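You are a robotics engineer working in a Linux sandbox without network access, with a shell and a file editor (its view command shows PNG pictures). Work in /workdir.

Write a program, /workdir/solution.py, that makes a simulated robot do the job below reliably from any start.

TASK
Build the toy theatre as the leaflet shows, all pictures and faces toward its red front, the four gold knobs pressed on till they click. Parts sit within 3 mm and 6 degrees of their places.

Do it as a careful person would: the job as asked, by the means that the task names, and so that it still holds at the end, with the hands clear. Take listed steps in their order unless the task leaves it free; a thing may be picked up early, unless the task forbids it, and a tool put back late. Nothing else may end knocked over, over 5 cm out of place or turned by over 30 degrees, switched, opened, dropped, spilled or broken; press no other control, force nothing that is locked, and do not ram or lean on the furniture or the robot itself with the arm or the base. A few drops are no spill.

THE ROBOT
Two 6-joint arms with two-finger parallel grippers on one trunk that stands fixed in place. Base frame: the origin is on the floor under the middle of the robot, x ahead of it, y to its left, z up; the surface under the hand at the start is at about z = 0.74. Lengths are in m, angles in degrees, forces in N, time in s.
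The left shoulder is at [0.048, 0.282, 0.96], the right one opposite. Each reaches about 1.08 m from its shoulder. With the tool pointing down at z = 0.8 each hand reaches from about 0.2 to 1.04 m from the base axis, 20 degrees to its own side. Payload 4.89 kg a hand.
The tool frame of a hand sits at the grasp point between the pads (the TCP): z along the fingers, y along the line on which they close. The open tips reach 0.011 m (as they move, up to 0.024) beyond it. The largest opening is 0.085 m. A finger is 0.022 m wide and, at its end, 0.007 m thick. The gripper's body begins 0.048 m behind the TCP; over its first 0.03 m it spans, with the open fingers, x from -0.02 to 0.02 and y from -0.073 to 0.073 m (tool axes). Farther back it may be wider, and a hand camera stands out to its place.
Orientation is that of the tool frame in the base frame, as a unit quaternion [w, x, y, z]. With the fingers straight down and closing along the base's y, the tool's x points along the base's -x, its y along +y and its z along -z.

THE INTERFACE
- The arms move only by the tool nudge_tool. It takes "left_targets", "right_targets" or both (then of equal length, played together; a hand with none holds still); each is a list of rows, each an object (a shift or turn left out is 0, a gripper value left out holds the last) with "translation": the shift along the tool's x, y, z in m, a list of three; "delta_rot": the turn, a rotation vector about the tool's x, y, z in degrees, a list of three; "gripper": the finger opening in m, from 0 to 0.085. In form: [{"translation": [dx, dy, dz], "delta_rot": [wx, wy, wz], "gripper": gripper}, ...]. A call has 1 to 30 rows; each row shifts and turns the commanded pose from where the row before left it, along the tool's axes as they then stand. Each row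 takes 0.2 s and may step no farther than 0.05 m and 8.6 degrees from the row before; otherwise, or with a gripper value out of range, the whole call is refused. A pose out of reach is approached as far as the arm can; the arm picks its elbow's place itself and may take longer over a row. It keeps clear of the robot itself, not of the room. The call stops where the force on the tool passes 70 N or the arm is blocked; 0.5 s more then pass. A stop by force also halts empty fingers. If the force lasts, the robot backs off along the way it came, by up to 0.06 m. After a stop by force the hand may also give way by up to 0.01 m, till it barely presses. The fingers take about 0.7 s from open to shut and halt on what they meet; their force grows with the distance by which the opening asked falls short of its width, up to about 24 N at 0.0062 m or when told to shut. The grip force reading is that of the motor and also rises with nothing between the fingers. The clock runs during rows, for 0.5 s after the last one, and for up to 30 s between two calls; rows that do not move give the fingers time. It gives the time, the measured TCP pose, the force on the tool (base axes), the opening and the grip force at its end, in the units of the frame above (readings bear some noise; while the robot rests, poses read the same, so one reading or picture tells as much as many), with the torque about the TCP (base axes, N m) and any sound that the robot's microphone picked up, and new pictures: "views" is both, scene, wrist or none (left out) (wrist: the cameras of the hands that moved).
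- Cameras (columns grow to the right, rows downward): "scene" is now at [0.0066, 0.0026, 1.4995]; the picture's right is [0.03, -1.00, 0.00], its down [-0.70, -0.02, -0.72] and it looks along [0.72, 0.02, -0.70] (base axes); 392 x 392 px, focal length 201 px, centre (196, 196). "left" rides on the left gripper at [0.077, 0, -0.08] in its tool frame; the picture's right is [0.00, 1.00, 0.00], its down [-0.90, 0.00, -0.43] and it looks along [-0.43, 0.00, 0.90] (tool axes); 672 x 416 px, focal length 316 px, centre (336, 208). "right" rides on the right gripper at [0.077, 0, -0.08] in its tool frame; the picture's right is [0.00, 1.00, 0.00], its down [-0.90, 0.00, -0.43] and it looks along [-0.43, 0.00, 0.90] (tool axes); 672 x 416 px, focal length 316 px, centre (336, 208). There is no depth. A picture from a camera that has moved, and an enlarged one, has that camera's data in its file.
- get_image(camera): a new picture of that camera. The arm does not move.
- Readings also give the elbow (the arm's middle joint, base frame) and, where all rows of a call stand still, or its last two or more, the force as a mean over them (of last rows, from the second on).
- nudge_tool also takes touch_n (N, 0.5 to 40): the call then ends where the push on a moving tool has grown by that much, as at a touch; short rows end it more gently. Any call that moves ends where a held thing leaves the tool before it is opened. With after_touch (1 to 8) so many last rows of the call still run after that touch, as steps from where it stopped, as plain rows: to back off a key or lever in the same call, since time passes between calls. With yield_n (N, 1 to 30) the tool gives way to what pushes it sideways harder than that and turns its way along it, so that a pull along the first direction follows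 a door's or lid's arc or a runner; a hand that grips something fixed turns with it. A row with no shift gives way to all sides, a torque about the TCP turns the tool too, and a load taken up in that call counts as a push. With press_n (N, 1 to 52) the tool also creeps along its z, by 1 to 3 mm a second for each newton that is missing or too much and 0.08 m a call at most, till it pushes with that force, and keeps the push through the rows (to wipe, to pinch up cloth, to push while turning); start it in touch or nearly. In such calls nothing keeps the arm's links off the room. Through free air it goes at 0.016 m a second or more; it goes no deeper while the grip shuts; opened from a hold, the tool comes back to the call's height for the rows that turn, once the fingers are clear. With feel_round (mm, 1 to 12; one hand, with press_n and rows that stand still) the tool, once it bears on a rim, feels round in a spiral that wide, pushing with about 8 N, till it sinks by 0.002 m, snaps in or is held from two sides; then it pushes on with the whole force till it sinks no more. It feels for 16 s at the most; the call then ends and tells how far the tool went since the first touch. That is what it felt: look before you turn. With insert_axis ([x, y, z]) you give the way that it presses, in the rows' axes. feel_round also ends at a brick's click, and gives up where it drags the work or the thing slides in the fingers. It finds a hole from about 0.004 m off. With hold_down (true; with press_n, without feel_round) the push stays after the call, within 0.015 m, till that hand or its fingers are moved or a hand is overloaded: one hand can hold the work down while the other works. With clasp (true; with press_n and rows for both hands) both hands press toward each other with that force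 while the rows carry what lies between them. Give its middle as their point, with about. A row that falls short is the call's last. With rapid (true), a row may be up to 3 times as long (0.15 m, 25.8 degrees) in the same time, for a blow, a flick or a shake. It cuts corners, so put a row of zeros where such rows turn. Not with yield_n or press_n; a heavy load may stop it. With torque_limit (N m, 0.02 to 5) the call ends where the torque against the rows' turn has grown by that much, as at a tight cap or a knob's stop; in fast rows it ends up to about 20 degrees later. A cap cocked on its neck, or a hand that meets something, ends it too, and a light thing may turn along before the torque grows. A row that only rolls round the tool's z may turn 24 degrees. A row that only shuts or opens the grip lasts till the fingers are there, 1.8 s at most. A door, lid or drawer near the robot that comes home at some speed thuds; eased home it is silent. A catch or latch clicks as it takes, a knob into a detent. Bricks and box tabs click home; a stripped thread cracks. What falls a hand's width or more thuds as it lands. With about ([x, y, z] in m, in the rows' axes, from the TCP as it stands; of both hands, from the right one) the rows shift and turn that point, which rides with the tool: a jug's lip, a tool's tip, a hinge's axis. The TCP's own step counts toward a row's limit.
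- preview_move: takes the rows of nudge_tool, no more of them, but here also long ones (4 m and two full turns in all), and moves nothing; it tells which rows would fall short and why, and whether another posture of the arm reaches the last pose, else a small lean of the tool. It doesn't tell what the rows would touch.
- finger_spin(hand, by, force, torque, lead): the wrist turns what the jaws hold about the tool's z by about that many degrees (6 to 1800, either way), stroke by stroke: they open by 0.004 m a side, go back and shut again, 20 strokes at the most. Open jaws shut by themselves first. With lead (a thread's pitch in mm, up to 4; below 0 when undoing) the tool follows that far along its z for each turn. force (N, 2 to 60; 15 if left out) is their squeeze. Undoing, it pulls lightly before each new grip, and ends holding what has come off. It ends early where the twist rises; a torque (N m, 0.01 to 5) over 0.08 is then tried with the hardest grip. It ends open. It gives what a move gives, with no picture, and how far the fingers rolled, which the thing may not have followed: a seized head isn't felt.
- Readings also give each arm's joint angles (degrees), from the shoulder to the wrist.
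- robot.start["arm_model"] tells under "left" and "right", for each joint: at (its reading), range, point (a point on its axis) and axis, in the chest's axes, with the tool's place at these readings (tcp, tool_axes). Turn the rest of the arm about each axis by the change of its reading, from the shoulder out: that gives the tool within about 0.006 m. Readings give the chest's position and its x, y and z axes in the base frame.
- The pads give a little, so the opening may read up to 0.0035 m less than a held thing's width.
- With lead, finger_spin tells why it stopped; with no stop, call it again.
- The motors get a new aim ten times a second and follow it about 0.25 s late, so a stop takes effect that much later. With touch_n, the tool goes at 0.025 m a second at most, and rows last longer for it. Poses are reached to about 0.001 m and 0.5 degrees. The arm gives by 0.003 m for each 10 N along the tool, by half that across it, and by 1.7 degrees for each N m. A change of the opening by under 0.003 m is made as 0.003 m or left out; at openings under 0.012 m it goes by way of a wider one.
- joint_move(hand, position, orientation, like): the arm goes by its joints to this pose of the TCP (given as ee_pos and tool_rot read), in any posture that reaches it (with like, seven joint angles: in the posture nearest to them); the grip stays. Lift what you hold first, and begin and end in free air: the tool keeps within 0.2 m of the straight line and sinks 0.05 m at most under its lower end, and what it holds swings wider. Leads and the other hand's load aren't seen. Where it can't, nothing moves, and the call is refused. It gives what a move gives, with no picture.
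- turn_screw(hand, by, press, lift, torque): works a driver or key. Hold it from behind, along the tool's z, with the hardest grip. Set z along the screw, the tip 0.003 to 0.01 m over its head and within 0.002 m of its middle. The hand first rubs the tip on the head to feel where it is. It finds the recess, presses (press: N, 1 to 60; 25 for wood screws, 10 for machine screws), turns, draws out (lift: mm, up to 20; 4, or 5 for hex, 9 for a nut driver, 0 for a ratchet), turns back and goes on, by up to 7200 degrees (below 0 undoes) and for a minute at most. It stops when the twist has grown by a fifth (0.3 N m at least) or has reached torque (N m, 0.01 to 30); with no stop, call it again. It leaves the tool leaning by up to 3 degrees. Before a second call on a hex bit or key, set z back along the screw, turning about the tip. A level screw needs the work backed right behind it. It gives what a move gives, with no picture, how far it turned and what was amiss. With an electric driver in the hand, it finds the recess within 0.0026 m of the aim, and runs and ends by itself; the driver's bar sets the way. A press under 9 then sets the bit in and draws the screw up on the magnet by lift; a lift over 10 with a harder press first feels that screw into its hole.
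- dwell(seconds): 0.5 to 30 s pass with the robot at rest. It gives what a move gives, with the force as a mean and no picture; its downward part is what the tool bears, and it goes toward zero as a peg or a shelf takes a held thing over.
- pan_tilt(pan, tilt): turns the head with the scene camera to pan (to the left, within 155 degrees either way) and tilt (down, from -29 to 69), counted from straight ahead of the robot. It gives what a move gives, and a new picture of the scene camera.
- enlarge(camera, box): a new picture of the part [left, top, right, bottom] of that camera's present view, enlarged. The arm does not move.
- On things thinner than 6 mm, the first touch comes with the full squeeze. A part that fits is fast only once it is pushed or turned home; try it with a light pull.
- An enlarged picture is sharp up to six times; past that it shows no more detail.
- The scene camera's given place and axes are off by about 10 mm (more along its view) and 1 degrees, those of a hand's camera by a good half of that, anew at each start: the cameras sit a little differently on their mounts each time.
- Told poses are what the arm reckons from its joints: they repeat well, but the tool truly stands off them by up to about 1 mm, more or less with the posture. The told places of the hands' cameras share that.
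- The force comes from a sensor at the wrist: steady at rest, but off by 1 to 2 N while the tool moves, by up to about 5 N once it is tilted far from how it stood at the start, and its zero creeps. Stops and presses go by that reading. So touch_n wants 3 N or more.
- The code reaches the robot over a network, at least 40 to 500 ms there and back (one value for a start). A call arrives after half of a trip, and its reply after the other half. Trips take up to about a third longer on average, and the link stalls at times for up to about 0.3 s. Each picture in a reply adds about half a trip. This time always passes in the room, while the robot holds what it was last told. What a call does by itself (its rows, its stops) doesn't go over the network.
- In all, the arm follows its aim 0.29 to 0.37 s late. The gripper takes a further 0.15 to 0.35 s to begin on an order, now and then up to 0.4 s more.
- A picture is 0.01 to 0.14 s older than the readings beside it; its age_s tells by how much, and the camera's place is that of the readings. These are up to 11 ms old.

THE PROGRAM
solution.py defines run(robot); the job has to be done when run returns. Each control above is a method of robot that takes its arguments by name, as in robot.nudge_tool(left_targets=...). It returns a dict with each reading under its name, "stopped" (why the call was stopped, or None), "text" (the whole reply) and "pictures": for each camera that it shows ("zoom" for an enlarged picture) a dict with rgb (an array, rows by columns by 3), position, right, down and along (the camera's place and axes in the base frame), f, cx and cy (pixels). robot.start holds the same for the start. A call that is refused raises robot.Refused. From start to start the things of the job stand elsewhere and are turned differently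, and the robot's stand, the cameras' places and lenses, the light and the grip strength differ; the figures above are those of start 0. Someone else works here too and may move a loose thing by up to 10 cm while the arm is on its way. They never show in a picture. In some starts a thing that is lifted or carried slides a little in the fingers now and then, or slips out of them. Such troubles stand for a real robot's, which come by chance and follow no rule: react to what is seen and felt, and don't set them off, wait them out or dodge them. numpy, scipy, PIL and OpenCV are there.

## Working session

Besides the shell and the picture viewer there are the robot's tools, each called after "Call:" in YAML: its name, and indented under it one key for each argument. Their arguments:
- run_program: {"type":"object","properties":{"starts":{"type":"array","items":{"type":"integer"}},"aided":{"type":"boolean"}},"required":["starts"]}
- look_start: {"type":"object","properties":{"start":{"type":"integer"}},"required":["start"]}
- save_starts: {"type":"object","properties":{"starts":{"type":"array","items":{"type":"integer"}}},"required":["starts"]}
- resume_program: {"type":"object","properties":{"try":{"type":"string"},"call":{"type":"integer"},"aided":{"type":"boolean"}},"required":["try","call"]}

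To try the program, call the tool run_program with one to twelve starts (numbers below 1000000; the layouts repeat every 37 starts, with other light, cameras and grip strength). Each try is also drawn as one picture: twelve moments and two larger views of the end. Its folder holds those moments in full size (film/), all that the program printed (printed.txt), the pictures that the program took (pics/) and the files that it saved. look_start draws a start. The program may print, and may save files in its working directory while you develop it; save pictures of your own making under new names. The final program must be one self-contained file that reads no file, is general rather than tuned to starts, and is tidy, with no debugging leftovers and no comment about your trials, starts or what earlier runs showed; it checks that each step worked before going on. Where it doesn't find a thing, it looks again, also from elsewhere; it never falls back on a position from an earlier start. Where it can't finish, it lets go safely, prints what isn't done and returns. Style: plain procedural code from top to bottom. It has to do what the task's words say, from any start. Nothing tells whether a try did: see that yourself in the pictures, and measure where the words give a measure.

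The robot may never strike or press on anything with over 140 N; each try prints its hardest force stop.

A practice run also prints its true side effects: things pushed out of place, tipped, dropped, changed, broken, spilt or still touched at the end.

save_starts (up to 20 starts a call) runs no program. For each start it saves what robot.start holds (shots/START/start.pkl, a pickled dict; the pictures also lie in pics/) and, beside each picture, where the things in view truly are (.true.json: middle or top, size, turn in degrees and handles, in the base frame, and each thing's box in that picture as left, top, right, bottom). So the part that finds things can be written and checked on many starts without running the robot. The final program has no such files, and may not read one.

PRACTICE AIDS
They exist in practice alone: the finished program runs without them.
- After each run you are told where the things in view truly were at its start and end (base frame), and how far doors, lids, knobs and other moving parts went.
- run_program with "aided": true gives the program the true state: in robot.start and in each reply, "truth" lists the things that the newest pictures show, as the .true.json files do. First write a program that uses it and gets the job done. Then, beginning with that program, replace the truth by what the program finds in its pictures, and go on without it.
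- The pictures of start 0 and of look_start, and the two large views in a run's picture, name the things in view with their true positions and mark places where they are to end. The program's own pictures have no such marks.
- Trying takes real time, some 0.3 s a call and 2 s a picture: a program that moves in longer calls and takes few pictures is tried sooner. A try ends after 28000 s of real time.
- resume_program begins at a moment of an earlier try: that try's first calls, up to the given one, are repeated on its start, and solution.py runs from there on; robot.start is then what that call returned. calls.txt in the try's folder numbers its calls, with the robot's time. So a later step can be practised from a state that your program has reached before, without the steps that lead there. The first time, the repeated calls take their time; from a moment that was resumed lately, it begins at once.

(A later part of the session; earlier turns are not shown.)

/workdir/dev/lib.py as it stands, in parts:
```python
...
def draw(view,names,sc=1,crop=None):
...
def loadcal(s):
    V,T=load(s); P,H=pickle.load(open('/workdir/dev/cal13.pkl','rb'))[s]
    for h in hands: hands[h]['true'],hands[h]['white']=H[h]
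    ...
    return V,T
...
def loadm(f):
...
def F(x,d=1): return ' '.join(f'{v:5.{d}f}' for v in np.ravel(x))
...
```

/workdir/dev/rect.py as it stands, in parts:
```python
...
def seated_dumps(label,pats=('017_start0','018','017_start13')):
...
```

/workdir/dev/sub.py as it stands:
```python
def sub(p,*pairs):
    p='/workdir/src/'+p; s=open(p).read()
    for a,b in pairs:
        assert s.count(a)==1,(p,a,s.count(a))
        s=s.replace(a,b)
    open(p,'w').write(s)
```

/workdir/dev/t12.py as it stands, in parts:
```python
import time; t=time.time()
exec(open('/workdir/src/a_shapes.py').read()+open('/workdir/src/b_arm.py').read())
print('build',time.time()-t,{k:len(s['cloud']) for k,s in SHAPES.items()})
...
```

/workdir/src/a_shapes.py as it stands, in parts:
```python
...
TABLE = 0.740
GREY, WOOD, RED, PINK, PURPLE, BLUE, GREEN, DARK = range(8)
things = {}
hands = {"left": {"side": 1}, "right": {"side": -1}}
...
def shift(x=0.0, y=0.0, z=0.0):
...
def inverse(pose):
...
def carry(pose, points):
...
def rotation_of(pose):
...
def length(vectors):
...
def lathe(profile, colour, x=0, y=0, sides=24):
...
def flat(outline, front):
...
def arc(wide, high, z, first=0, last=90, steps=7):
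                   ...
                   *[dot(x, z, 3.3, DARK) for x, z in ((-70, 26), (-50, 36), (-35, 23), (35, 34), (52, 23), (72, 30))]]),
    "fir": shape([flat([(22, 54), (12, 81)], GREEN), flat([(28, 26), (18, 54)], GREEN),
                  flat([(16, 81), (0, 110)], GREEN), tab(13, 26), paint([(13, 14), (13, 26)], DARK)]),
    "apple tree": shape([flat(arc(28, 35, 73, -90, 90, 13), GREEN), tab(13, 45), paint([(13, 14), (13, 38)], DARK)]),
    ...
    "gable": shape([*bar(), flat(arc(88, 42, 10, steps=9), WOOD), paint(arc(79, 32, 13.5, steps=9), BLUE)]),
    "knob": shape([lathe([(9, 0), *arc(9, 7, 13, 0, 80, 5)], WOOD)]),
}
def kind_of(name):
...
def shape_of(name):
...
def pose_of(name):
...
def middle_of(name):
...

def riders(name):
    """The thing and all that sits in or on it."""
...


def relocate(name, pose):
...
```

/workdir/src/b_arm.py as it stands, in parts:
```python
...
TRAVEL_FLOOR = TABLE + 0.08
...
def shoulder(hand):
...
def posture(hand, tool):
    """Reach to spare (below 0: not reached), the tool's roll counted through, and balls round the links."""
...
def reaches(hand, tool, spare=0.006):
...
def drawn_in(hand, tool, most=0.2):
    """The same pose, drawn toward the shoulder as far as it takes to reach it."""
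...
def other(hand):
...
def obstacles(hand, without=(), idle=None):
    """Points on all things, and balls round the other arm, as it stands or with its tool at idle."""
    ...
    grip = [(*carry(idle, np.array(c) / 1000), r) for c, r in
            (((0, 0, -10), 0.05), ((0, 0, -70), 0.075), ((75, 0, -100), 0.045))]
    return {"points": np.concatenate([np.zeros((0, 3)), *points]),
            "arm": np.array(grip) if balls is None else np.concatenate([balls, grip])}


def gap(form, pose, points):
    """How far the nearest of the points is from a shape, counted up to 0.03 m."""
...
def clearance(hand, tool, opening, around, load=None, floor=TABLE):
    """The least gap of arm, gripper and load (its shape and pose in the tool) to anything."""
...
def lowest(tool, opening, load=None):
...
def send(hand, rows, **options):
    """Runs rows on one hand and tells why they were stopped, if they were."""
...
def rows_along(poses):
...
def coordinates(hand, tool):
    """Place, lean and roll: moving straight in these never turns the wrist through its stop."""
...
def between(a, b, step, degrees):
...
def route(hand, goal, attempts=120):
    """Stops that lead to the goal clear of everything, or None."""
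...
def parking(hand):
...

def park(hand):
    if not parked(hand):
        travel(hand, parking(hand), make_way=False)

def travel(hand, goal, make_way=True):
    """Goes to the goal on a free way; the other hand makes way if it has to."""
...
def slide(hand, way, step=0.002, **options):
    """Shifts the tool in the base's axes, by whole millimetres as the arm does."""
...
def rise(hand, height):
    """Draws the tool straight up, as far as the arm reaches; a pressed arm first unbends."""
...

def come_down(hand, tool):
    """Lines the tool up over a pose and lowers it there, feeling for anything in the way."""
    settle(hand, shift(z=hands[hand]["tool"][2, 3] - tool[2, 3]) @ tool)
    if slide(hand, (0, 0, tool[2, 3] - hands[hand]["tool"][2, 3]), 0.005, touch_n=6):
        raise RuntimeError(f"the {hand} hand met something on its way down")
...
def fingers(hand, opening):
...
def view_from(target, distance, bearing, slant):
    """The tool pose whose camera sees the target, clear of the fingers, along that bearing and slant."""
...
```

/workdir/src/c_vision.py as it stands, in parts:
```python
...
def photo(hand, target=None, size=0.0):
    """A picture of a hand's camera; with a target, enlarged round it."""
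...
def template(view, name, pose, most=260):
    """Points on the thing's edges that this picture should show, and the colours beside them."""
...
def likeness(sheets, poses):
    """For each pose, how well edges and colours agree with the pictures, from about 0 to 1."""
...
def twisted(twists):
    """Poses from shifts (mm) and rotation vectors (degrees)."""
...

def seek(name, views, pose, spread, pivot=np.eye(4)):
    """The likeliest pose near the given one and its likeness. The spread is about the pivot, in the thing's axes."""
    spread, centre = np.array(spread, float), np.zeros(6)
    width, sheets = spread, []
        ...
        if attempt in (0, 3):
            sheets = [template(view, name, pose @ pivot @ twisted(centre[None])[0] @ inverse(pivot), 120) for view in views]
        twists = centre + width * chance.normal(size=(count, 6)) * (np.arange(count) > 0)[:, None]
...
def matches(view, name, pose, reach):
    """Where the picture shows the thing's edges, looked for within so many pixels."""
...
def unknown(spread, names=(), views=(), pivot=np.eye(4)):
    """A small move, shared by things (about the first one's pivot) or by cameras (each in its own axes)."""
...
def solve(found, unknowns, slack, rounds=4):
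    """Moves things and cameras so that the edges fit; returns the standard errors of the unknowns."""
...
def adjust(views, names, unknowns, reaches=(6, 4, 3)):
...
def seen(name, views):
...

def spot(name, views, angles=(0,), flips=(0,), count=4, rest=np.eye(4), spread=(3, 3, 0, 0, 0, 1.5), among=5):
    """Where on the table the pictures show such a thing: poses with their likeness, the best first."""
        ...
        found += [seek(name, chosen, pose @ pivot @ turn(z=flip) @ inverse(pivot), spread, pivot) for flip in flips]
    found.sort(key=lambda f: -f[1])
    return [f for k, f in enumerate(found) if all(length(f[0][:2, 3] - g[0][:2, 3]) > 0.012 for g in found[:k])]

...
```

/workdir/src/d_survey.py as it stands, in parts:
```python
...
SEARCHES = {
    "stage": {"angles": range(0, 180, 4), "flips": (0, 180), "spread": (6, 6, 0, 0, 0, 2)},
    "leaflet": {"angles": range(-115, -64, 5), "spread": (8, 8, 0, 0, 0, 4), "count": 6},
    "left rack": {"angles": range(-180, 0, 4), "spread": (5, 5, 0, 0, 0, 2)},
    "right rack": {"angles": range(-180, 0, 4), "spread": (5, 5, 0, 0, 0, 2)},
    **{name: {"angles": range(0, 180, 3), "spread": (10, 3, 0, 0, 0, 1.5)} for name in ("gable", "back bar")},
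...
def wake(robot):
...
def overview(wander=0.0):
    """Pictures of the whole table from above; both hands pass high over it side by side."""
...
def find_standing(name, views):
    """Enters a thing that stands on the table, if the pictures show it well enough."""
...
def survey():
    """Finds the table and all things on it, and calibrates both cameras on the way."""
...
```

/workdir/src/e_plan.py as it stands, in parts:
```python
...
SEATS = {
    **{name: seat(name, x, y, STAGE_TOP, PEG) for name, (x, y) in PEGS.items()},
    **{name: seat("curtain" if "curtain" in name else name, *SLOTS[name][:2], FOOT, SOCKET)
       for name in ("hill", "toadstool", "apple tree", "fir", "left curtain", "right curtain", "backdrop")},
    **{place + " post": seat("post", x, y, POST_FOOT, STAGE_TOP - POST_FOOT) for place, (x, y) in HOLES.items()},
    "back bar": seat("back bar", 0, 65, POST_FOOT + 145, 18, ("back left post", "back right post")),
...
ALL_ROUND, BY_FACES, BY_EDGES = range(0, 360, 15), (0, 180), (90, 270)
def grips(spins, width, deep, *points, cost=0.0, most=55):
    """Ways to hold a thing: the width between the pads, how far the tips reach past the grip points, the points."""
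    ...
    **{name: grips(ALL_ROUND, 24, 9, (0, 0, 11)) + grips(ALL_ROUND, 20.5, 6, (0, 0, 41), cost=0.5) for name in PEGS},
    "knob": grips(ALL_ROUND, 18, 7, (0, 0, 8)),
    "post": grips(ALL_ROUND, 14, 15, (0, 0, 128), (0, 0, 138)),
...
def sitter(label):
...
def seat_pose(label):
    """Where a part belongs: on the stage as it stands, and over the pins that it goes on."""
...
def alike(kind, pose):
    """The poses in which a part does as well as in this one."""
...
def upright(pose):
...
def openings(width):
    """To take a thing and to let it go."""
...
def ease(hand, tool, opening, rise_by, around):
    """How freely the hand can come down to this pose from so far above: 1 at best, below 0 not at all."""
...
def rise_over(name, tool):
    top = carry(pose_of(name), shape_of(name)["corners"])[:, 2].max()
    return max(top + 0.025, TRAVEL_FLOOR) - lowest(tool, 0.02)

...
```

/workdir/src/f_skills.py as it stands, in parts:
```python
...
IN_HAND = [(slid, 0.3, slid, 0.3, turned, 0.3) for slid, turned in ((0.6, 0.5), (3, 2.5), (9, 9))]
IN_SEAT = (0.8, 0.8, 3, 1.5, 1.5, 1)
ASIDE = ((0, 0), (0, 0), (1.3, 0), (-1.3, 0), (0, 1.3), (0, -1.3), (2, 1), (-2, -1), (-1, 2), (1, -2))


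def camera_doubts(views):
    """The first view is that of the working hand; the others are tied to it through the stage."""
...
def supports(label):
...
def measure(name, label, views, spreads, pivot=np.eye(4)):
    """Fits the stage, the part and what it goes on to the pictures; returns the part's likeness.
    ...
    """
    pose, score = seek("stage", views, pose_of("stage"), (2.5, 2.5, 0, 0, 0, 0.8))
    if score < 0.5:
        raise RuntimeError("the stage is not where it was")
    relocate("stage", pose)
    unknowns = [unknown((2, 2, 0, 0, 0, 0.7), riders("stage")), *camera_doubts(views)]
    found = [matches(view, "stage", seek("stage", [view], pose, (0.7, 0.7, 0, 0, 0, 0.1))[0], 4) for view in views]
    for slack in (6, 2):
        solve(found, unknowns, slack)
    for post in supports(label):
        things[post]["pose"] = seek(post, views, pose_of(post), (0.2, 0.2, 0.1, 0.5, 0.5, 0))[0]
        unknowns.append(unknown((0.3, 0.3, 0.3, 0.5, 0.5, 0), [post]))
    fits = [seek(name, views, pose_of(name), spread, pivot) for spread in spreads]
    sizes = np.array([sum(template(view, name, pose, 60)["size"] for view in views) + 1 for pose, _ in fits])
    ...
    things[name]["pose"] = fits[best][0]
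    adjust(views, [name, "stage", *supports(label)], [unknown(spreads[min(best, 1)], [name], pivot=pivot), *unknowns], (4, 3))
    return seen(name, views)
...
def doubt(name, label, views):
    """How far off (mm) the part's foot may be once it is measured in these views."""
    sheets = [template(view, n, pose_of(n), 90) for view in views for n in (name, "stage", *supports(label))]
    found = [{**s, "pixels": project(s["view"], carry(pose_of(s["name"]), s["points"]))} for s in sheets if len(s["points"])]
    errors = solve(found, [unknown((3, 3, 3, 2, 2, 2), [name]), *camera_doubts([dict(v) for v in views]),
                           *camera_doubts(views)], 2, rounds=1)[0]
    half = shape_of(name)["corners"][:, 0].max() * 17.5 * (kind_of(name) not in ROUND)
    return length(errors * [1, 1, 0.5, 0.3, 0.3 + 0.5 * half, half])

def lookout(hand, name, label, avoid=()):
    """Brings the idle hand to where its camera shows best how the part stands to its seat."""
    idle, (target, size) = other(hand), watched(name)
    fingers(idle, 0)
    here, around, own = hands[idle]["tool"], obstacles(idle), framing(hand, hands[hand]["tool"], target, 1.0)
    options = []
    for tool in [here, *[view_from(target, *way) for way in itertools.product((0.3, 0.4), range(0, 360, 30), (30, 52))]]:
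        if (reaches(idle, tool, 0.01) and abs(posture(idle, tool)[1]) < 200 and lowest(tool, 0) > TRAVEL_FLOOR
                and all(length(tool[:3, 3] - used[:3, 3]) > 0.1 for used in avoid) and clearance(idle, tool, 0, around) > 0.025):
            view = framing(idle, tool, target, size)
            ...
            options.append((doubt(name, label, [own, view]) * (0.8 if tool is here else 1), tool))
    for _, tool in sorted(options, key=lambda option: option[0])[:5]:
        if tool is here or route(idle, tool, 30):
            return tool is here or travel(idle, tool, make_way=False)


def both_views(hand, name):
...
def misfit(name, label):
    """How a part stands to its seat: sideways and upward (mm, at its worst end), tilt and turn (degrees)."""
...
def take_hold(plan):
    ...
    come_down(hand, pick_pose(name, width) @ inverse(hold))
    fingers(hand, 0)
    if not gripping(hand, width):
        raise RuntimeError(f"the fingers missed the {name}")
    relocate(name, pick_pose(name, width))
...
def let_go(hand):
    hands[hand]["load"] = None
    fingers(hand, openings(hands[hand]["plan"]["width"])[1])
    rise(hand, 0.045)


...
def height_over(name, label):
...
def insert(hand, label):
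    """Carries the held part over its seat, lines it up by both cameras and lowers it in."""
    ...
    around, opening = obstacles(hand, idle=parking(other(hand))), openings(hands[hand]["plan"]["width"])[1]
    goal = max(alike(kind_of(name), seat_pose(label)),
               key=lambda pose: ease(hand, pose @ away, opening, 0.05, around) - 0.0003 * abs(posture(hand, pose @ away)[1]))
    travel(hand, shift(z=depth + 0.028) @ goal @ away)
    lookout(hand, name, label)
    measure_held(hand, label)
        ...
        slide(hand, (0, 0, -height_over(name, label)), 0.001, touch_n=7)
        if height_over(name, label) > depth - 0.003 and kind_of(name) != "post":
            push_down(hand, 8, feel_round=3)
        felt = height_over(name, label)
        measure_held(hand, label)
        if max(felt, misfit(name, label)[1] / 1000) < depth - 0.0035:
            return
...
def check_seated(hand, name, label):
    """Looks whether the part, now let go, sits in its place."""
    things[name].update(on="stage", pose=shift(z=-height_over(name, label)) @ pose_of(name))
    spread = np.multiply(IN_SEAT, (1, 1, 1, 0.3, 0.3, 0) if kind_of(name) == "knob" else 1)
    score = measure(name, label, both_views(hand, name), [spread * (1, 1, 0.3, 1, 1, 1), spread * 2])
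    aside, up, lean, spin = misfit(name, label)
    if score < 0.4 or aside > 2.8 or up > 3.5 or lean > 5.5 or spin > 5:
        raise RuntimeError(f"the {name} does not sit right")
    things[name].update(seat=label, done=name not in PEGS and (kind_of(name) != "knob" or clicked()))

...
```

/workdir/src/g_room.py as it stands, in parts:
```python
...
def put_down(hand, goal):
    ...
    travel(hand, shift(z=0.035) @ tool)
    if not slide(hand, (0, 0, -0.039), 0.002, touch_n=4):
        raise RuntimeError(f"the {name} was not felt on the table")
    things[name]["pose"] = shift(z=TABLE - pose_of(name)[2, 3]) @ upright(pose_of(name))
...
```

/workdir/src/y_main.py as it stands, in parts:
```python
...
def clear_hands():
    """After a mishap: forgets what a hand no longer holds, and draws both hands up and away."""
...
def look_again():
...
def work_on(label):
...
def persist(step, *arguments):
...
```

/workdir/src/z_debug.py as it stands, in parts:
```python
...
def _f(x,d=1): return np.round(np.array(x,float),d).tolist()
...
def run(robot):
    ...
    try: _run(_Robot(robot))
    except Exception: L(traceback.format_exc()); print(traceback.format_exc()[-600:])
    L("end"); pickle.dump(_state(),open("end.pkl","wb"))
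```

```bash
cd /workdir/dev; cat > /tmp/ed.py <<'E'
import sys; sys.path.insert(0,'/workdir/dev')
from sub import sub
sub('a_shapes.py',
('lathe([(9, 0), *arc(9, 7, 13, 0, 80, 5)], WOOD)','lathe([(8, 0), (9, 1), (9, 12), (6.5, 17.5), (2, 20)], WOOD)'),
('flat([(22, 54), (12, 81)], GREEN), flat([(28, 26), (18, 54)], GREEN)','flat([(21.6, 54), (11.2, 81)], GREEN), flat([(28, 26), (17.6, 54)], GREEN)'),
('flat([(16, 81), (0, 110)], GREEN)','flat([(15.2, 81), (2, 110)], GREEN)'))
sub('b_arm.py',
('''            (((0, 0, -10), 0.05), ((0, 0, -70), 0.075), ((75, 0, -100), 0.045))]
''','''            (((0, 0, -10), 0.05), ((0, 0, -70), 0.075), ((75, 0, -100), 0.045))]
    grip += [(0.03, y * hands[other(hand)]["side"], 0.96, 0.13) for y in (0, 0.2, 0.4)]
'''))
sub('c_vision.py',
('''def seek(name, views, pose, spread, pivot=np.eye(4)):
    """The likeliest pose near the given one and its likeness. The spread is about the pivot, in the thing's axes."""
''','''def templates(views, name, pose, others):
    """Templates of a thing at a pose, and of others that move with it, all in its own axes."""
    sheets = [template(view, name, pose, 120) for view in views]
    for view, rider in itertools.product(views, others):
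        relative = inverse(pose_of(name)) @ pose_of(rider)
        sheet = template(view, rider, pose @ relative, 60)
        sheets.append({**sheet, "points": carry(relative, sheet["points"])})
    return sheets


def seek(name, views, pose, spread, pivot=np.eye(4), others=()):
    """The likeliest pose near the given one and its likeness. The spread is about the pivot, in the thing's axes."""
'''),
('sheets = [template(view, name, pose @ pivot @ twisted(centre[None])[0] @ inverse(pivot), 120) for view in views]',
 'sheets = templates(views, name, pose @ pivot @ twisted(centre[None])[0] @ inverse(pivot), others)'),
('''    found.sort(key=lambda f: -f[1])
''','''    found = sorted((f for f in found if overlap(name, f[0]) < 0.003), key=lambda f: -f[1])
'''),
('''def spot(name''','''def overlap(name, pose):
    """How deep a thing at this pose would reach into others."""
    points = carry(pose, np.concatenate([shape_of(name)["cloud"], [shape_of(name)["solids"][0]["middle"]]]))
    return max([-gap(shape_of(n), pose_of(n), points) for n in things if n not in riders(name)], default=0)


def spot(name'''))
sub('e_plan.py',('grips(ALL_ROUND, 18, 7, (0, 0, 8))','grips(ALL_ROUND, 18, 4, (0, 0, 8))'))
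sub('f_skills.py',
('''    pose, score = seek("stage", views, pose_of("stage"), (2.5, 2.5, 0, 0, 0, 0.8))
    if score < 0.5:
        raise RuntimeError("the stage is not where it was")
    relocate("stage", pose)
    unknowns = [unknown((2, 2, 0, 0, 0, 0.7), riders("stage")), *camera_doubts(views)]
    found = [matches(view, "stage", seek("stage", [view], pose, (0.7, 0.7, 0, 0, 0, 0.1))[0], 4) for view in views]
    for slack in (6, 2):
        solve(found, unknowns, slack)
    for post in supports(label):
        things[post]["pose"] = seek(post, views, pose_of(post), (0.2, 0.2, 0.1, 0.5, 0.5, 0))[0]
        unknowns.append(unknown((0.3, 0.3, 0.3, 0.5, 0.5, 0), [post]))
''','''    frame = [n for n in riders("stage") if kind_of(n) in SWAY and n != name and supports(label)]
    fits = [seek("stage", views, pose_of("stage"), (k, k, 0, 0, 0, k / 3), others=frame) for k in (0.8, 2.5)]
    pose, score = fits[int(fits[1][1] > fits[0][1] + 0.04)]
    if score < 0.45:
        raise RuntimeError("the stage is not where it was")
    relocate("stage", pose)
    unknowns, found = [unknown((1.5, 1.5, 0, 0, 0, 0.5), riders("stage")), *camera_doubts(views)], []
    for view in views:
        change = seek("stage", [view], pose, (0.7, 0.7, 0, 0, 0, 0.1), others=frame)[0] @ inverse(pose)
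        found += [matches(view, n, change @ pose_of(n), 4) for n in ("stage", *frame)]
    for slack in (6, 2):
        solve(found, unknowns, slack)
    for post in supports(label):
        things[post]["pose"] = seek(post, views, pose_of(post), np.multiply(SWAY["post"], 0.7))[0]
    unknowns += [unknown(SWAY[kind_of(n)], [n]) for n in frame]
'''),
('''adjust(views, [name, "stage", *supports(label)], [unknown''','''adjust(views, [name, "stage", *frame], [unknown'''),
('''IN_SEAT = (0.8, 0.8, 3, 1.5, 1.5, 1)
''','''IN_SEAT = (0.8, 0.8, 3, 1.5, 1.5, 1)
SWAY = {"post": (0.3, 0.3, 0.2, 0.5, 0.5, 0), **{name: (0.7, 0.7, 0.2, 0.2, 0.1, 0.3) for name in ("gable", "back bar")}}
'''),
('''    """How far off (mm) the part's foot may be once it is measured in these views."""
    sheets = [template(view, n, pose_of(n), 90) for view in views for n in (name, "stage", *supports(label))]
''','''    """How far off (mm) the part's foot may be once it is measured in these views; its size in the first tells little."""
    sheets = [template(view, n, pose_of(n), 90) for view in views for n in (name, "stage", *supports(label))]
    own = sheets[0]["view"] = dict(views[0])
'''),
('''    errors = solve(found, [unknown((3, 3, 3, 2, 2, 2), [name]), *camera_doubts([dict(v) for v in views]),
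                           *camera_doubts(views)], 2, rounds=1)[0]
''','''    errors = solve(found, [unknown((3, 3, 3, 2, 2, 2), [name]), unknown((0.3, 0.3, 3, 0, 0, 0), views=[own]),
                           *camera_doubts(views)], 2, rounds=1)[0]
'''),
('''    fingers(idle, 0)
    here, around''','''    here, around'''),
('range(0, 360, 30), (30, 52))','range(0, 360, 20), (30, 50, 65))'),
('''lowest(tool, 0) > TRAVEL_FLOOR
                and all(length(tool[:3, 3] - used[:3, 3]) > 0.1 for used in avoid) and clearance(idle, tool, 0, around) > 0.025):''',
'''lowest(tool, 0) > TRAVEL_FLOOR
                and clearance(idle, tool, hands[idle]["opening"], around) > 0.025):'''),
('def lookout(hand, name, label, avoid=()):','def lookout(hand, name, label):'),
('''    for _, tool in sorted(options, key=lambda option: option[0])[:5]:
        if tool is here or route(idle, tool, 30):
            return tool is here or travel(idle, tool, make_way=False)
''','''    for _, tool in sorted(options, key=lambda option: option[0])[:12]:
        if tool is here or route(idle, tool, 30):
            if tool is not here:
                travel(idle, tool, make_way=False)
            return fingers(idle, 0)
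'''),
('''    hands[hand]["load"] = None
    fingers(hand, openings(hands[hand]["plan"]["width"])[1])
    rise(hand, 0.045)
''','''    """Opens the fingers and draws them up, clear of the thing's top."""
    state = hands[hand]
    state["load"] = None
    fingers(hand, openings(state["plan"]["width"])[1])
    rise(hand, max(0.045, top_of(state["plan"]["name"]) + 0.015 - lowest(state["tool"], 0)))
'''),
('''    goal = max(alike(kind_of(name), seat_pose(label)),
               key=lambda pose: ease(hand, pose @ away, opening, 0.05, around) - 0.0003 * abs(posture(hand, pose @ away)[1]))
    travel(hand, shift(z=depth + 0.028) @ goal @ away)
''','''    sight = pose_of("stage")[:3, 3] * [1, 0, 0] + seat_pose(label)[:3, 3] * [0, 1, 0] - shoulder(other(hand)) * [1, 1, 0]
    tool = max((pose @ away for pose in alike(kind_of(name), seat_pose(label))),
               key=lambda tool: min(ease(hand, tool, opening, 0.05, around), 0.6) - 0.0003 * abs(posture(hand, tool)[1])
               + 0.3 * (kind_of(name) == "knob") * (abs(tool[:3, 0] @ sight) + 0.1 * tool[:3, 0] @ sight) / length(sight))
    travel(hand, shift(z=depth + 0.028) @ tool)
'''),
('''and kind_of(name) != "post":
''','''and kind_of(name) != "post" and not supports(label):
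'''),
('< depth - 0.0035:','< depth - 0.004:'),
('''    things[name].update(seat=label, done''','''    if supports(label):
        things[name]["pose"] = shift(z=-height_over(name, label)) @ upright(pose_of(name))
    things[name].update(seat=label, done'''),
('''    score = measure(name, label, both_views(hand, name), [spread * (1, 1, 0.3, 1, 1, 1), spread * 2])
''','''    score = measure(name, label, both_views(hand, name), [spread * (0.5, 0.5, 0.2, 0.5, 0.5, 0.5), spread, spread * 2])
'''))
s=open('/workdir/src/f_skills.py').read()
s=s.replace('''    sight = pose_of("stage")[:3, 3] * [1, 0, 0] + seat_pose(label)[:3, 3] * [0, 1, 0] - shoulder(other(hand)) * [1, 1, 0]
''','''    sight = (seat_pose(label)[:3, 3] - shoulder(other(hand))) * [1, 1, 0]
''').replace('min(ease(hand, tool, opening, 0.05, around), 0.6)','ease(hand, tool, opening, 0.05, around)')
open('/workdir/src/f_skills.py','w').write(s)
sub('e_plan.py',('''    top = carry(pose_of(name), shape_of(name)["corners"])[:, 2].max()
    return max(top + 0.025''','''    return max(top_of(name) + 0.025'''))
sub('a_shapes.py',('''def riders(name)''','''def top_of(name):
    return carry(pose_of(name), shape_of(name)["corners"])[:, 2].max()


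def riders(name)'''))
sub('d_survey.py',('''        fingers(hand, 0)
        park(hand)
    for x''','''        park(hand)
        fingers(hand, 0)
    for x'''))
sub('g_room.py',('''    if not slide(hand, (0, 0, -0.039), 0.002, touch_n=4):
        raise''','''    if not touch_down(hand, 0.039):
        raise'''))
sub('b_arm.py',('''def come_down(hand, tool):''','''def touch_down(hand, depth, force=4):
    """Lowers the tool until it feels something twice at one height; tells whether it did within that depth."""
    goal, felt = hands[hand]["tool"][2, 3] - depth, math.inf
    while slide(hand, (0, 0, goal - hands[hand]["tool"][2, 3]), 0.002, touch_n=force):
        height = hands[hand]["tool"][2, 3]
        if felt - height < 0.0015 or height < goal + 0.006:
            return True
        felt = height
        slide(hand, (0, 0, 0.002))
    return False


def come_down(hand, tool):'''),
('''    if slide(hand, (0, 0, tool[2, 3] - hands[hand]["tool"][2, 3]), 0.005, touch_n=6):''','''    if touch_down(hand, hands[hand]["tool"][2, 3] - tool[2, 3], 6):'''))
E
python3 /tmp/ed.py; cat > a.py <<'E'
from rect import *
for run,lab in (('019_start16','front right knob'),('019_start0','back left knob'),('019_start7','back left knob'),('019_start7','fir'),('019_start2','fir')):
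  for f,o in list(seated_dumps(lab,[run]))[:5]:
    V,A=loadm(f); name,label,sp,piv=A; P=pose_of(name); S=pose_of('stage')
    if not any(s['load']==name for s in hands.values()):
        sp=np.multiply(IN_SEAT,(1,1,1,.3,.3,0) if 'knob' in name else 1); sp=[sp*(0.5, 0.5, 0.2, 0.5, 0.5, 0.5),sp,sp*2]
    t=time.time(); r=measure(name,label,V,sp,piv); off=inverse(seat_pose(label))@pose_of(name); d=inverse(P)@pose_of(name)
    print(f[18:-4],'was',F(o),'now %.2f'%r,F(off[:3,3]*1000),'chg',F(d[:3,3]*1000),'stage',F((inverse(S)@pose_of('stage'))[:2,3]*1000),'%.1fs'%(time.time()-t))
E
python3 a.py
```

```text
start16/m0677 was   2.2  -2.1  35.4 now 0.92   0.5  -0.1  37.0 chg   0.1   0.1   0.0 stage  -0.1   0.7 0.8s
start16/m0681 was   2.2   8.2  10.1 now 0.95  -0.9   0.6  10.9 chg   0.2  -0.6   0.4 stage   0.4  -0.5 0.7s
start16/m0685 was   2.1  -2.3   9.3 now 0.92  -3.3  -7.3  11.2 chg  -0.2  -0.9   0.3 stage   0.3   6.2 0.8s
start16/m0689 was  -0.6  -1.0  12.3 now 0.96  -5.4  -5.8  14.1 chg  -0.3  -1.2   1.0 stage   0.7   4.8 0.8s
start16/m0694 was  -6.0  -4.1   5.7 now 0.89  -3.6  -5.7   6.7 chg  -0.2  -1.1   0.6 stage   0.0   5.2 0.8s
start0/m0489 was  -3.2   1.6  38.0 now 0.96  -2.3   1.0  38.1 chg   1.0  -0.1   0.5 stage   1.2  -0.4 0.7s
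start0/m0493 was   1.4   0.9  10.1 now 0.90   0.5   0.2  10.6 chg   0.9   0.0   0.5 stage  -0.2  -0.3 0.7s
start0/m0496 was  -1.9   0.7   8.8 now 0.91   0.2  -1.3  12.1 chg   0.8   0.0   0.7 stage  -0.4  -0.0 0.7s
start0/m0499 was  -0.5  -0.0  11.4 now 0.93  -0.3  -0.7  11.6 chg   0.2   0.1   0.9 stage  -0.3   0.0 0.7s
start0/m0505 was   2.1  -0.2   5.1 now 0.92   2.6  -0.7   5.2 chg   0.3   0.2   0.6 stage  -0.3   0.5 0.7s
start7/m0682 was   0.5  -0.5  34.5 now 0.99   1.1  -0.4  35.4 chg  -0.5   0.0  -0.4 stage  -0.1  -0.1 0.7s
start7/m0686 was  -1.9  -0.2   8.7 now 0.99   0.1  -0.3  11.7 chg  -0.6  -0.0  -0.4 stage  -0.0   0.1 0.7s
start7/m0690 was  -0.4  -0.4  11.3 now 0.97  -0.8  -0.5  11.7 chg   0.1  -0.1   0.3 stage   0.3   0.1 0.7s
start7/m0693 was  -0.3  -1.1   4.5 now 1.00  -0.3  -1.2   4.9 chg  -0.1   0.1   0.4 stage   0.0   0.0 0.7s
start7/m0697 was   3.3  -1.8  -2.6 now 0.21  -1.2   0.4   8.1 chg   0.6  -1.2   8.1 stage   0.2  -0.6 0.7s
start7/m0362 was  -1.1  -0.5  43.2 now 0.85  -1.3  -0.2  43.7 chg  -0.2  -0.1   1.3 stage   0.4  -0.3 0.5s
start7/m0366 was  -0.2   0.0  16.7 now 0.86  -0.3   0.3  17.0 chg  -0.1  -0.3   1.2 stage   0.1   0.1 0.5s
start7/m0371 was   0.0  -0.2   0.8 now 0.84   0.2  -0.0   0.9 chg  -0.3   0.0   0.7 stage  -0.2   0.4 0.5s
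start7/m0375 was   3.5   0.4   0.7 now 0.72   5.0   0.2   1.6 chg   4.1   0.4   1.6 stage  -0.8   0.1 0.5s
start7/m0408 was  -2.8  -0.0  38.9 now 0.85  -3.2   0.6  39.5 chg  -3.6   0.3  -1.9 stage  -0.2  -0.3 0.5s
start2/m0420 was   1.2  -2.5  43.7 now 0.81   1.3  -2.9  43.4 chg   2.6  -0.3   0.4 stage   0.5   0.0 0.5s
start2/m0423 was  -0.0  -0.0  16.7 now 0.88  -0.3   0.2  16.9 chg  -0.7   0.2  -0.0 stage  -0.1   0.2 0.5s
start2/m0428 was  -0.1   0.0   0.5 now 0.89  -0.3   0.1   0.8 chg  -0.4  -0.4  -0.2 stage   0.2  -0.2 0.5s
start2/m0432 was   1.7   4.4   5.3 now 0.81  -0.4   0.1   0.6 chg  -0.5   0.2   0.6 stage  -0.3   0.1 0.5s
start2/m0463 was  -2.6  -0.3  36.5 now 0.87  -2.5  -0.1  36.6 chg  -1.8   0.2  -5.3 stage   0.1   0.4 0.5s
```

```bash
cd /workdir/dev; cat > a.py <<'E'
from rect import *
V,A=loadm('/workdir/runs/019_start7/m0375.pkl'); name,label,sp,piv=A; P=pose_of(name); ims=[]
for k in (.5,1,2):
    p,s=seek(name,V,P,np.multiply(IN_SEAT,k)); print(F((inverse(seat_pose(label))@p)[:3,3]*1000),F(rotation_of(inverse(seat_pose(label))@p)),round(s,2),[(round(float(likeness([template(v,name,p)],p[None])[0]),2),int(template(v,name,p)['size'])) for v in V])
things[name]['pose']=seat_pose(label); print([round(seen(name,[v]),2) for v in V])
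ims=[draw(V[0],[name],2,(330,416)),draw(V[1],[name],1,(330,416))]
things[name]['pose']=p; ims+=[draw(V[0],[name],2,(330,416)),draw(V[1],[name],1,(330,416))]
sheet(ims,4)
E
python3 a.py
```

```text
  0.6  -0.0   1.0  -0.1   0.3  -0.4 0.86 [(0.82, 127), (0.77, 365)]
  1.4   0.0   1.2  -0.1  -0.5  -0.4 0.83 [(0.86, 127), (0.75, 367)]
  1.0  -0.2   1.0  -0.4   0.1  -0.5 0.87 [(0.84, 128), (0.82, 351)]
[np.float64(0.87), np.float64(0.47)]
```

```bash
cd /workdir/dev; cat > a.py <<'E'
from rect import *
_s=solve; _k=seek
def solve(found,unknowns,slack,rounds=4):
    r=_s(found,unknowns,slack,rounds); print('  solve',[F(u['moved']) for u in unknowns],[m and round(m['weight'].sum()) for m in found]); return r
def seek(n,V,P,sp,*a,**k):
    p,s=_k(n,V,P,sp,*a,**k); print('  seek',n,len(V),F((inverse(P)@p)[:3,3]*1000),round(s,2)); return p,s
for i in range(2):
    V,A=loadm('/workdir/runs/019_start7/m0375.pkl'); name,label,sp,piv=A; sp=np.array(IN_SEAT)
    print(measure(name,label,V,[sp*(0.5, 0.5, 0.2, 0.5, 0.5, 0.5),sp,sp*2],piv),F(misfit(name,label)))
E
python3 a.py
```

```text
0.8055007414444113   0.2   0.8   0.0   0.2
0.8339614351117829   0.1   0.8   0.1   0.1
```

```bash
cd /workdir/dev; cat > /tmp/ed.py <<'E'
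import sys; sys.path.insert(0,'/workdir/dev')
from sub import sub
sub('f_skills.py',
('''    things[name].update(on="stage", pose=shift(z=-height_over(name, label)) @ pose_of(name))
    spread = np.multiply(IN_SEAT, (1, 1, 1, 0.3, 0.3, 0) if kind_of(name) == "knob" else 1)
    score = measure(name, label, both_views(hand, name), [spread * (0.5, 0.5, 0.2, 0.5, 0.5, 0.5), spread, spread * 2])
    aside, up, lean, spin = misfit(name, label)
    if score < 0.4 or aside > 2.8 or up > 3.5 or lean > 5.5 or spin > 5:
        raise RuntimeError(f"the {name} does not sit right")
''','''    expected = inverse(pose_of("stage")) @ shift(z=-height_over(name, label)) @ pose_of(name)
    spread = np.multiply(IN_SEAT, (1, 1, 1, 0.3, 0.3, 0) if kind_of(name) == "knob" else 1)
    for attempt in range(3):
        things[name].update(on="stage", pose=pose_of("stage") @ expected)
        if attempt:
            lookout(hand, name, label, stay=False)
        score = measure(name, label, both_views(hand, name), [spread * (0.6, 0.6, 0.2, 0.6, 0.6, 0.6), spread * 2])
        aside, up, lean, spin = misfit(name, label)
        if score > 0.5 and aside < 2.8 and up < 3.5 and lean < 5.5 and spin < 5:
            break
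    else:
        raise RuntimeError(f"the {name} does not sit right")
'''),
('def lookout(hand, name, label):','def lookout(hand, name, label, stay=True):'),
('''        if (reaches(idle, tool, 0.01) and''','''        if ((stay or length((tool - here)[:3, 3]) > 0.1) and reaches(idle, tool, 0.01) and'''))
E
python3 /tmp/ed.py; cat >> ../src/z_debug.py <<'E'
def print(*a): L("print",*a)
E
sed -i 's/; print(traceback.format_exc()\[-600:\])/; import builtins; builtins.print("TRACEBACK")/' ../src/z_debug.py
cat > x_drop.py <<'E'
_insert=insert; _D={}
def _record(name,where):
    clear_hands(); V=overview(); ov=len(V)
    for hand,state in hands.items():
        n=0
        for bearing,slant in ((0,12),(70,35),(-70,35),(150,30),(0,40),(-150,30)):
            pose=drawn_in(hand,view_from(np.array([*where[:2],TABLE+.02]),.36,bearing*state["side"],slant))
            if n<3 and route(hand,pose,17):
                travel(hand,pose); V.append(photo(hand)); n+=1
        park(hand)
    pickle.dump({**_state(),"views":[_slim(v) for v in V],"name":name,"where":where},open(f"d{_n['calls']:04d}.pkl","wb"))
def insert(hand,label):
    if not _D:
        rng=_D["rng"]=np.random.default_rng(int(abs(hands["left"]["true"][0,3])*1e7)); K=list(SEATS)
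        _D["drop"]=set(rng.choice(K[:10],3,replace=False))|set([rng.choice(K[10:14],2,replace=False),K[14:16],rng.choice(K[16:],2,replace=False),rng.choice(K[16:],2,replace=False)][rng.integers(4)])
        L("drops",sorted(map(str,_D["drop"])))
    if label not in _D["drop"]: return _insert(hand,label)
    name=hands[hand]["load"]; away=inverse(hands[hand]["hold"]); around=obstacles(hand,idle=parking(other(hand)))
    park(other(hand))
    tool=max((p@away for p in alike(kind_of(name),seat_pose(label))),key=lambda t:ease(hand,t,.02,.05,around)-0.0003*abs(posture(hand,t)[1]))
    stops=route(hand,shift(z=SEATS[label]["depth"]+.028)@tool); ends=[coordinates(hand,p) for p in (hands[hand]["tool"],*stops)]
    path=[p for a,b in zip(ends,ends[1:]) for p in between(a,b,.04,8)]; k=int(_D["rng"].uniform(.05,1)*len(path))+1
    rows=rows_along([hands[hand]["tool"],*path[:k]]); send(hand,rows); where=middle_of(name); hands[hand]["load"]=None
    fingers(hand,hands[hand]["opening"]+.012); del things[name]; L(" dropped",name,_f(where,3),k,len(path))
    _record(name,where); raise StopIteration
def turn_to_front(name): pass
def _run(robot):
    wake(robot); survey(); persist(make_room)
    for label in SEATS:
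        if not all(map(sitter,SEATS[label]["on"])) or "knob" in label and not (sitter("gable") and sitter("back bar")): continue
        for attempt in range(2):
            try:
                if attempt: clear_hands(); look_again()
                work_on(label); break
            except StopIteration: break
            except RuntimeError as e: print(e)
        if any(s["load"] for s in hands.values()): break
    for hand in hands: park(hand)
E
cd ..; python3 build.py --extra dev/x_drop.py; cd dev; cat > a.py <<'E'
from lib import *
V,T=loadcal(7); 
for h in hands: hands[h].update(tool=parking(h),opening=0,load=None)
S=state(sorted(glob.glob('/workdir/runs/019_start7/s00*.pkl'))[0]); V=state(sorted(glob.glob('/workdir/runs/019_start7/v0*.pkl'))[0])['views']; state(sorted(glob.glob('/workdir/runs/019_start7/s00*.pkl'))[0])
for v in V: v['camera']=v['told']@hands[v['hand']]['true']
for k in (1,2,3,4): del things[f'knob {k}']
for k in (1,2,3,4): print([(F(p[:2,3],3),round(s,2)) for p,s in spot(f'knob {k}',V,**SEARCHES['knob 1'])][:4],find_standing(f'knob {k}',V))
V,A=loadm('/workdir/runs/019_start7/m0682.pkl'); state('019_start7/m0682.pkl')
def travel(h,t,make_way=0): print(F(coordinates(h,t),2))
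import lib; lib.travel=travel; lib.fingers=lambda *a:0; t=time.time(); lookout('right',A[0],A[1]); print(time.time()-t,F(coordinates('right',hands['right']['tool']),2))
E
python3 a.py
```

```text
1954 lines
[('0.664 0.254', np.float64(1.0)), ('0.664 0.373', np.float64(1.0)), ('0.709 0.267', np.float64(0.99)), ('0.737 0.453', np.float64(0.99))] True
[('0.664 0.373', np.float64(1.0)), ('0.709 0.267', np.float64(0.99)), ('0.737 0.453', np.float64(0.99)), ('0.980 -0.581', np.float64(0.42))] True
[('0.709 0.267', np.float64(0.99)), ('0.737 0.453', np.float64(0.99)), ('0.974 -0.581', np.float64(0.39)), ('0.872 -0.448', np.float64(0.0))] True
[('0.737 0.453', np.float64(0.99)), ('0.979 -0.580', np.float64(0.42)), ('0.872 -0.448', np.float64(0.0)), ('1.247 0.329', np.float64(0.0))] True
 0.75  0.12  1.11 -47.27  8.34 -100.00
0.24235224723815918  0.71 -0.13  0.96 -0.16 -0.01 -81.97
```

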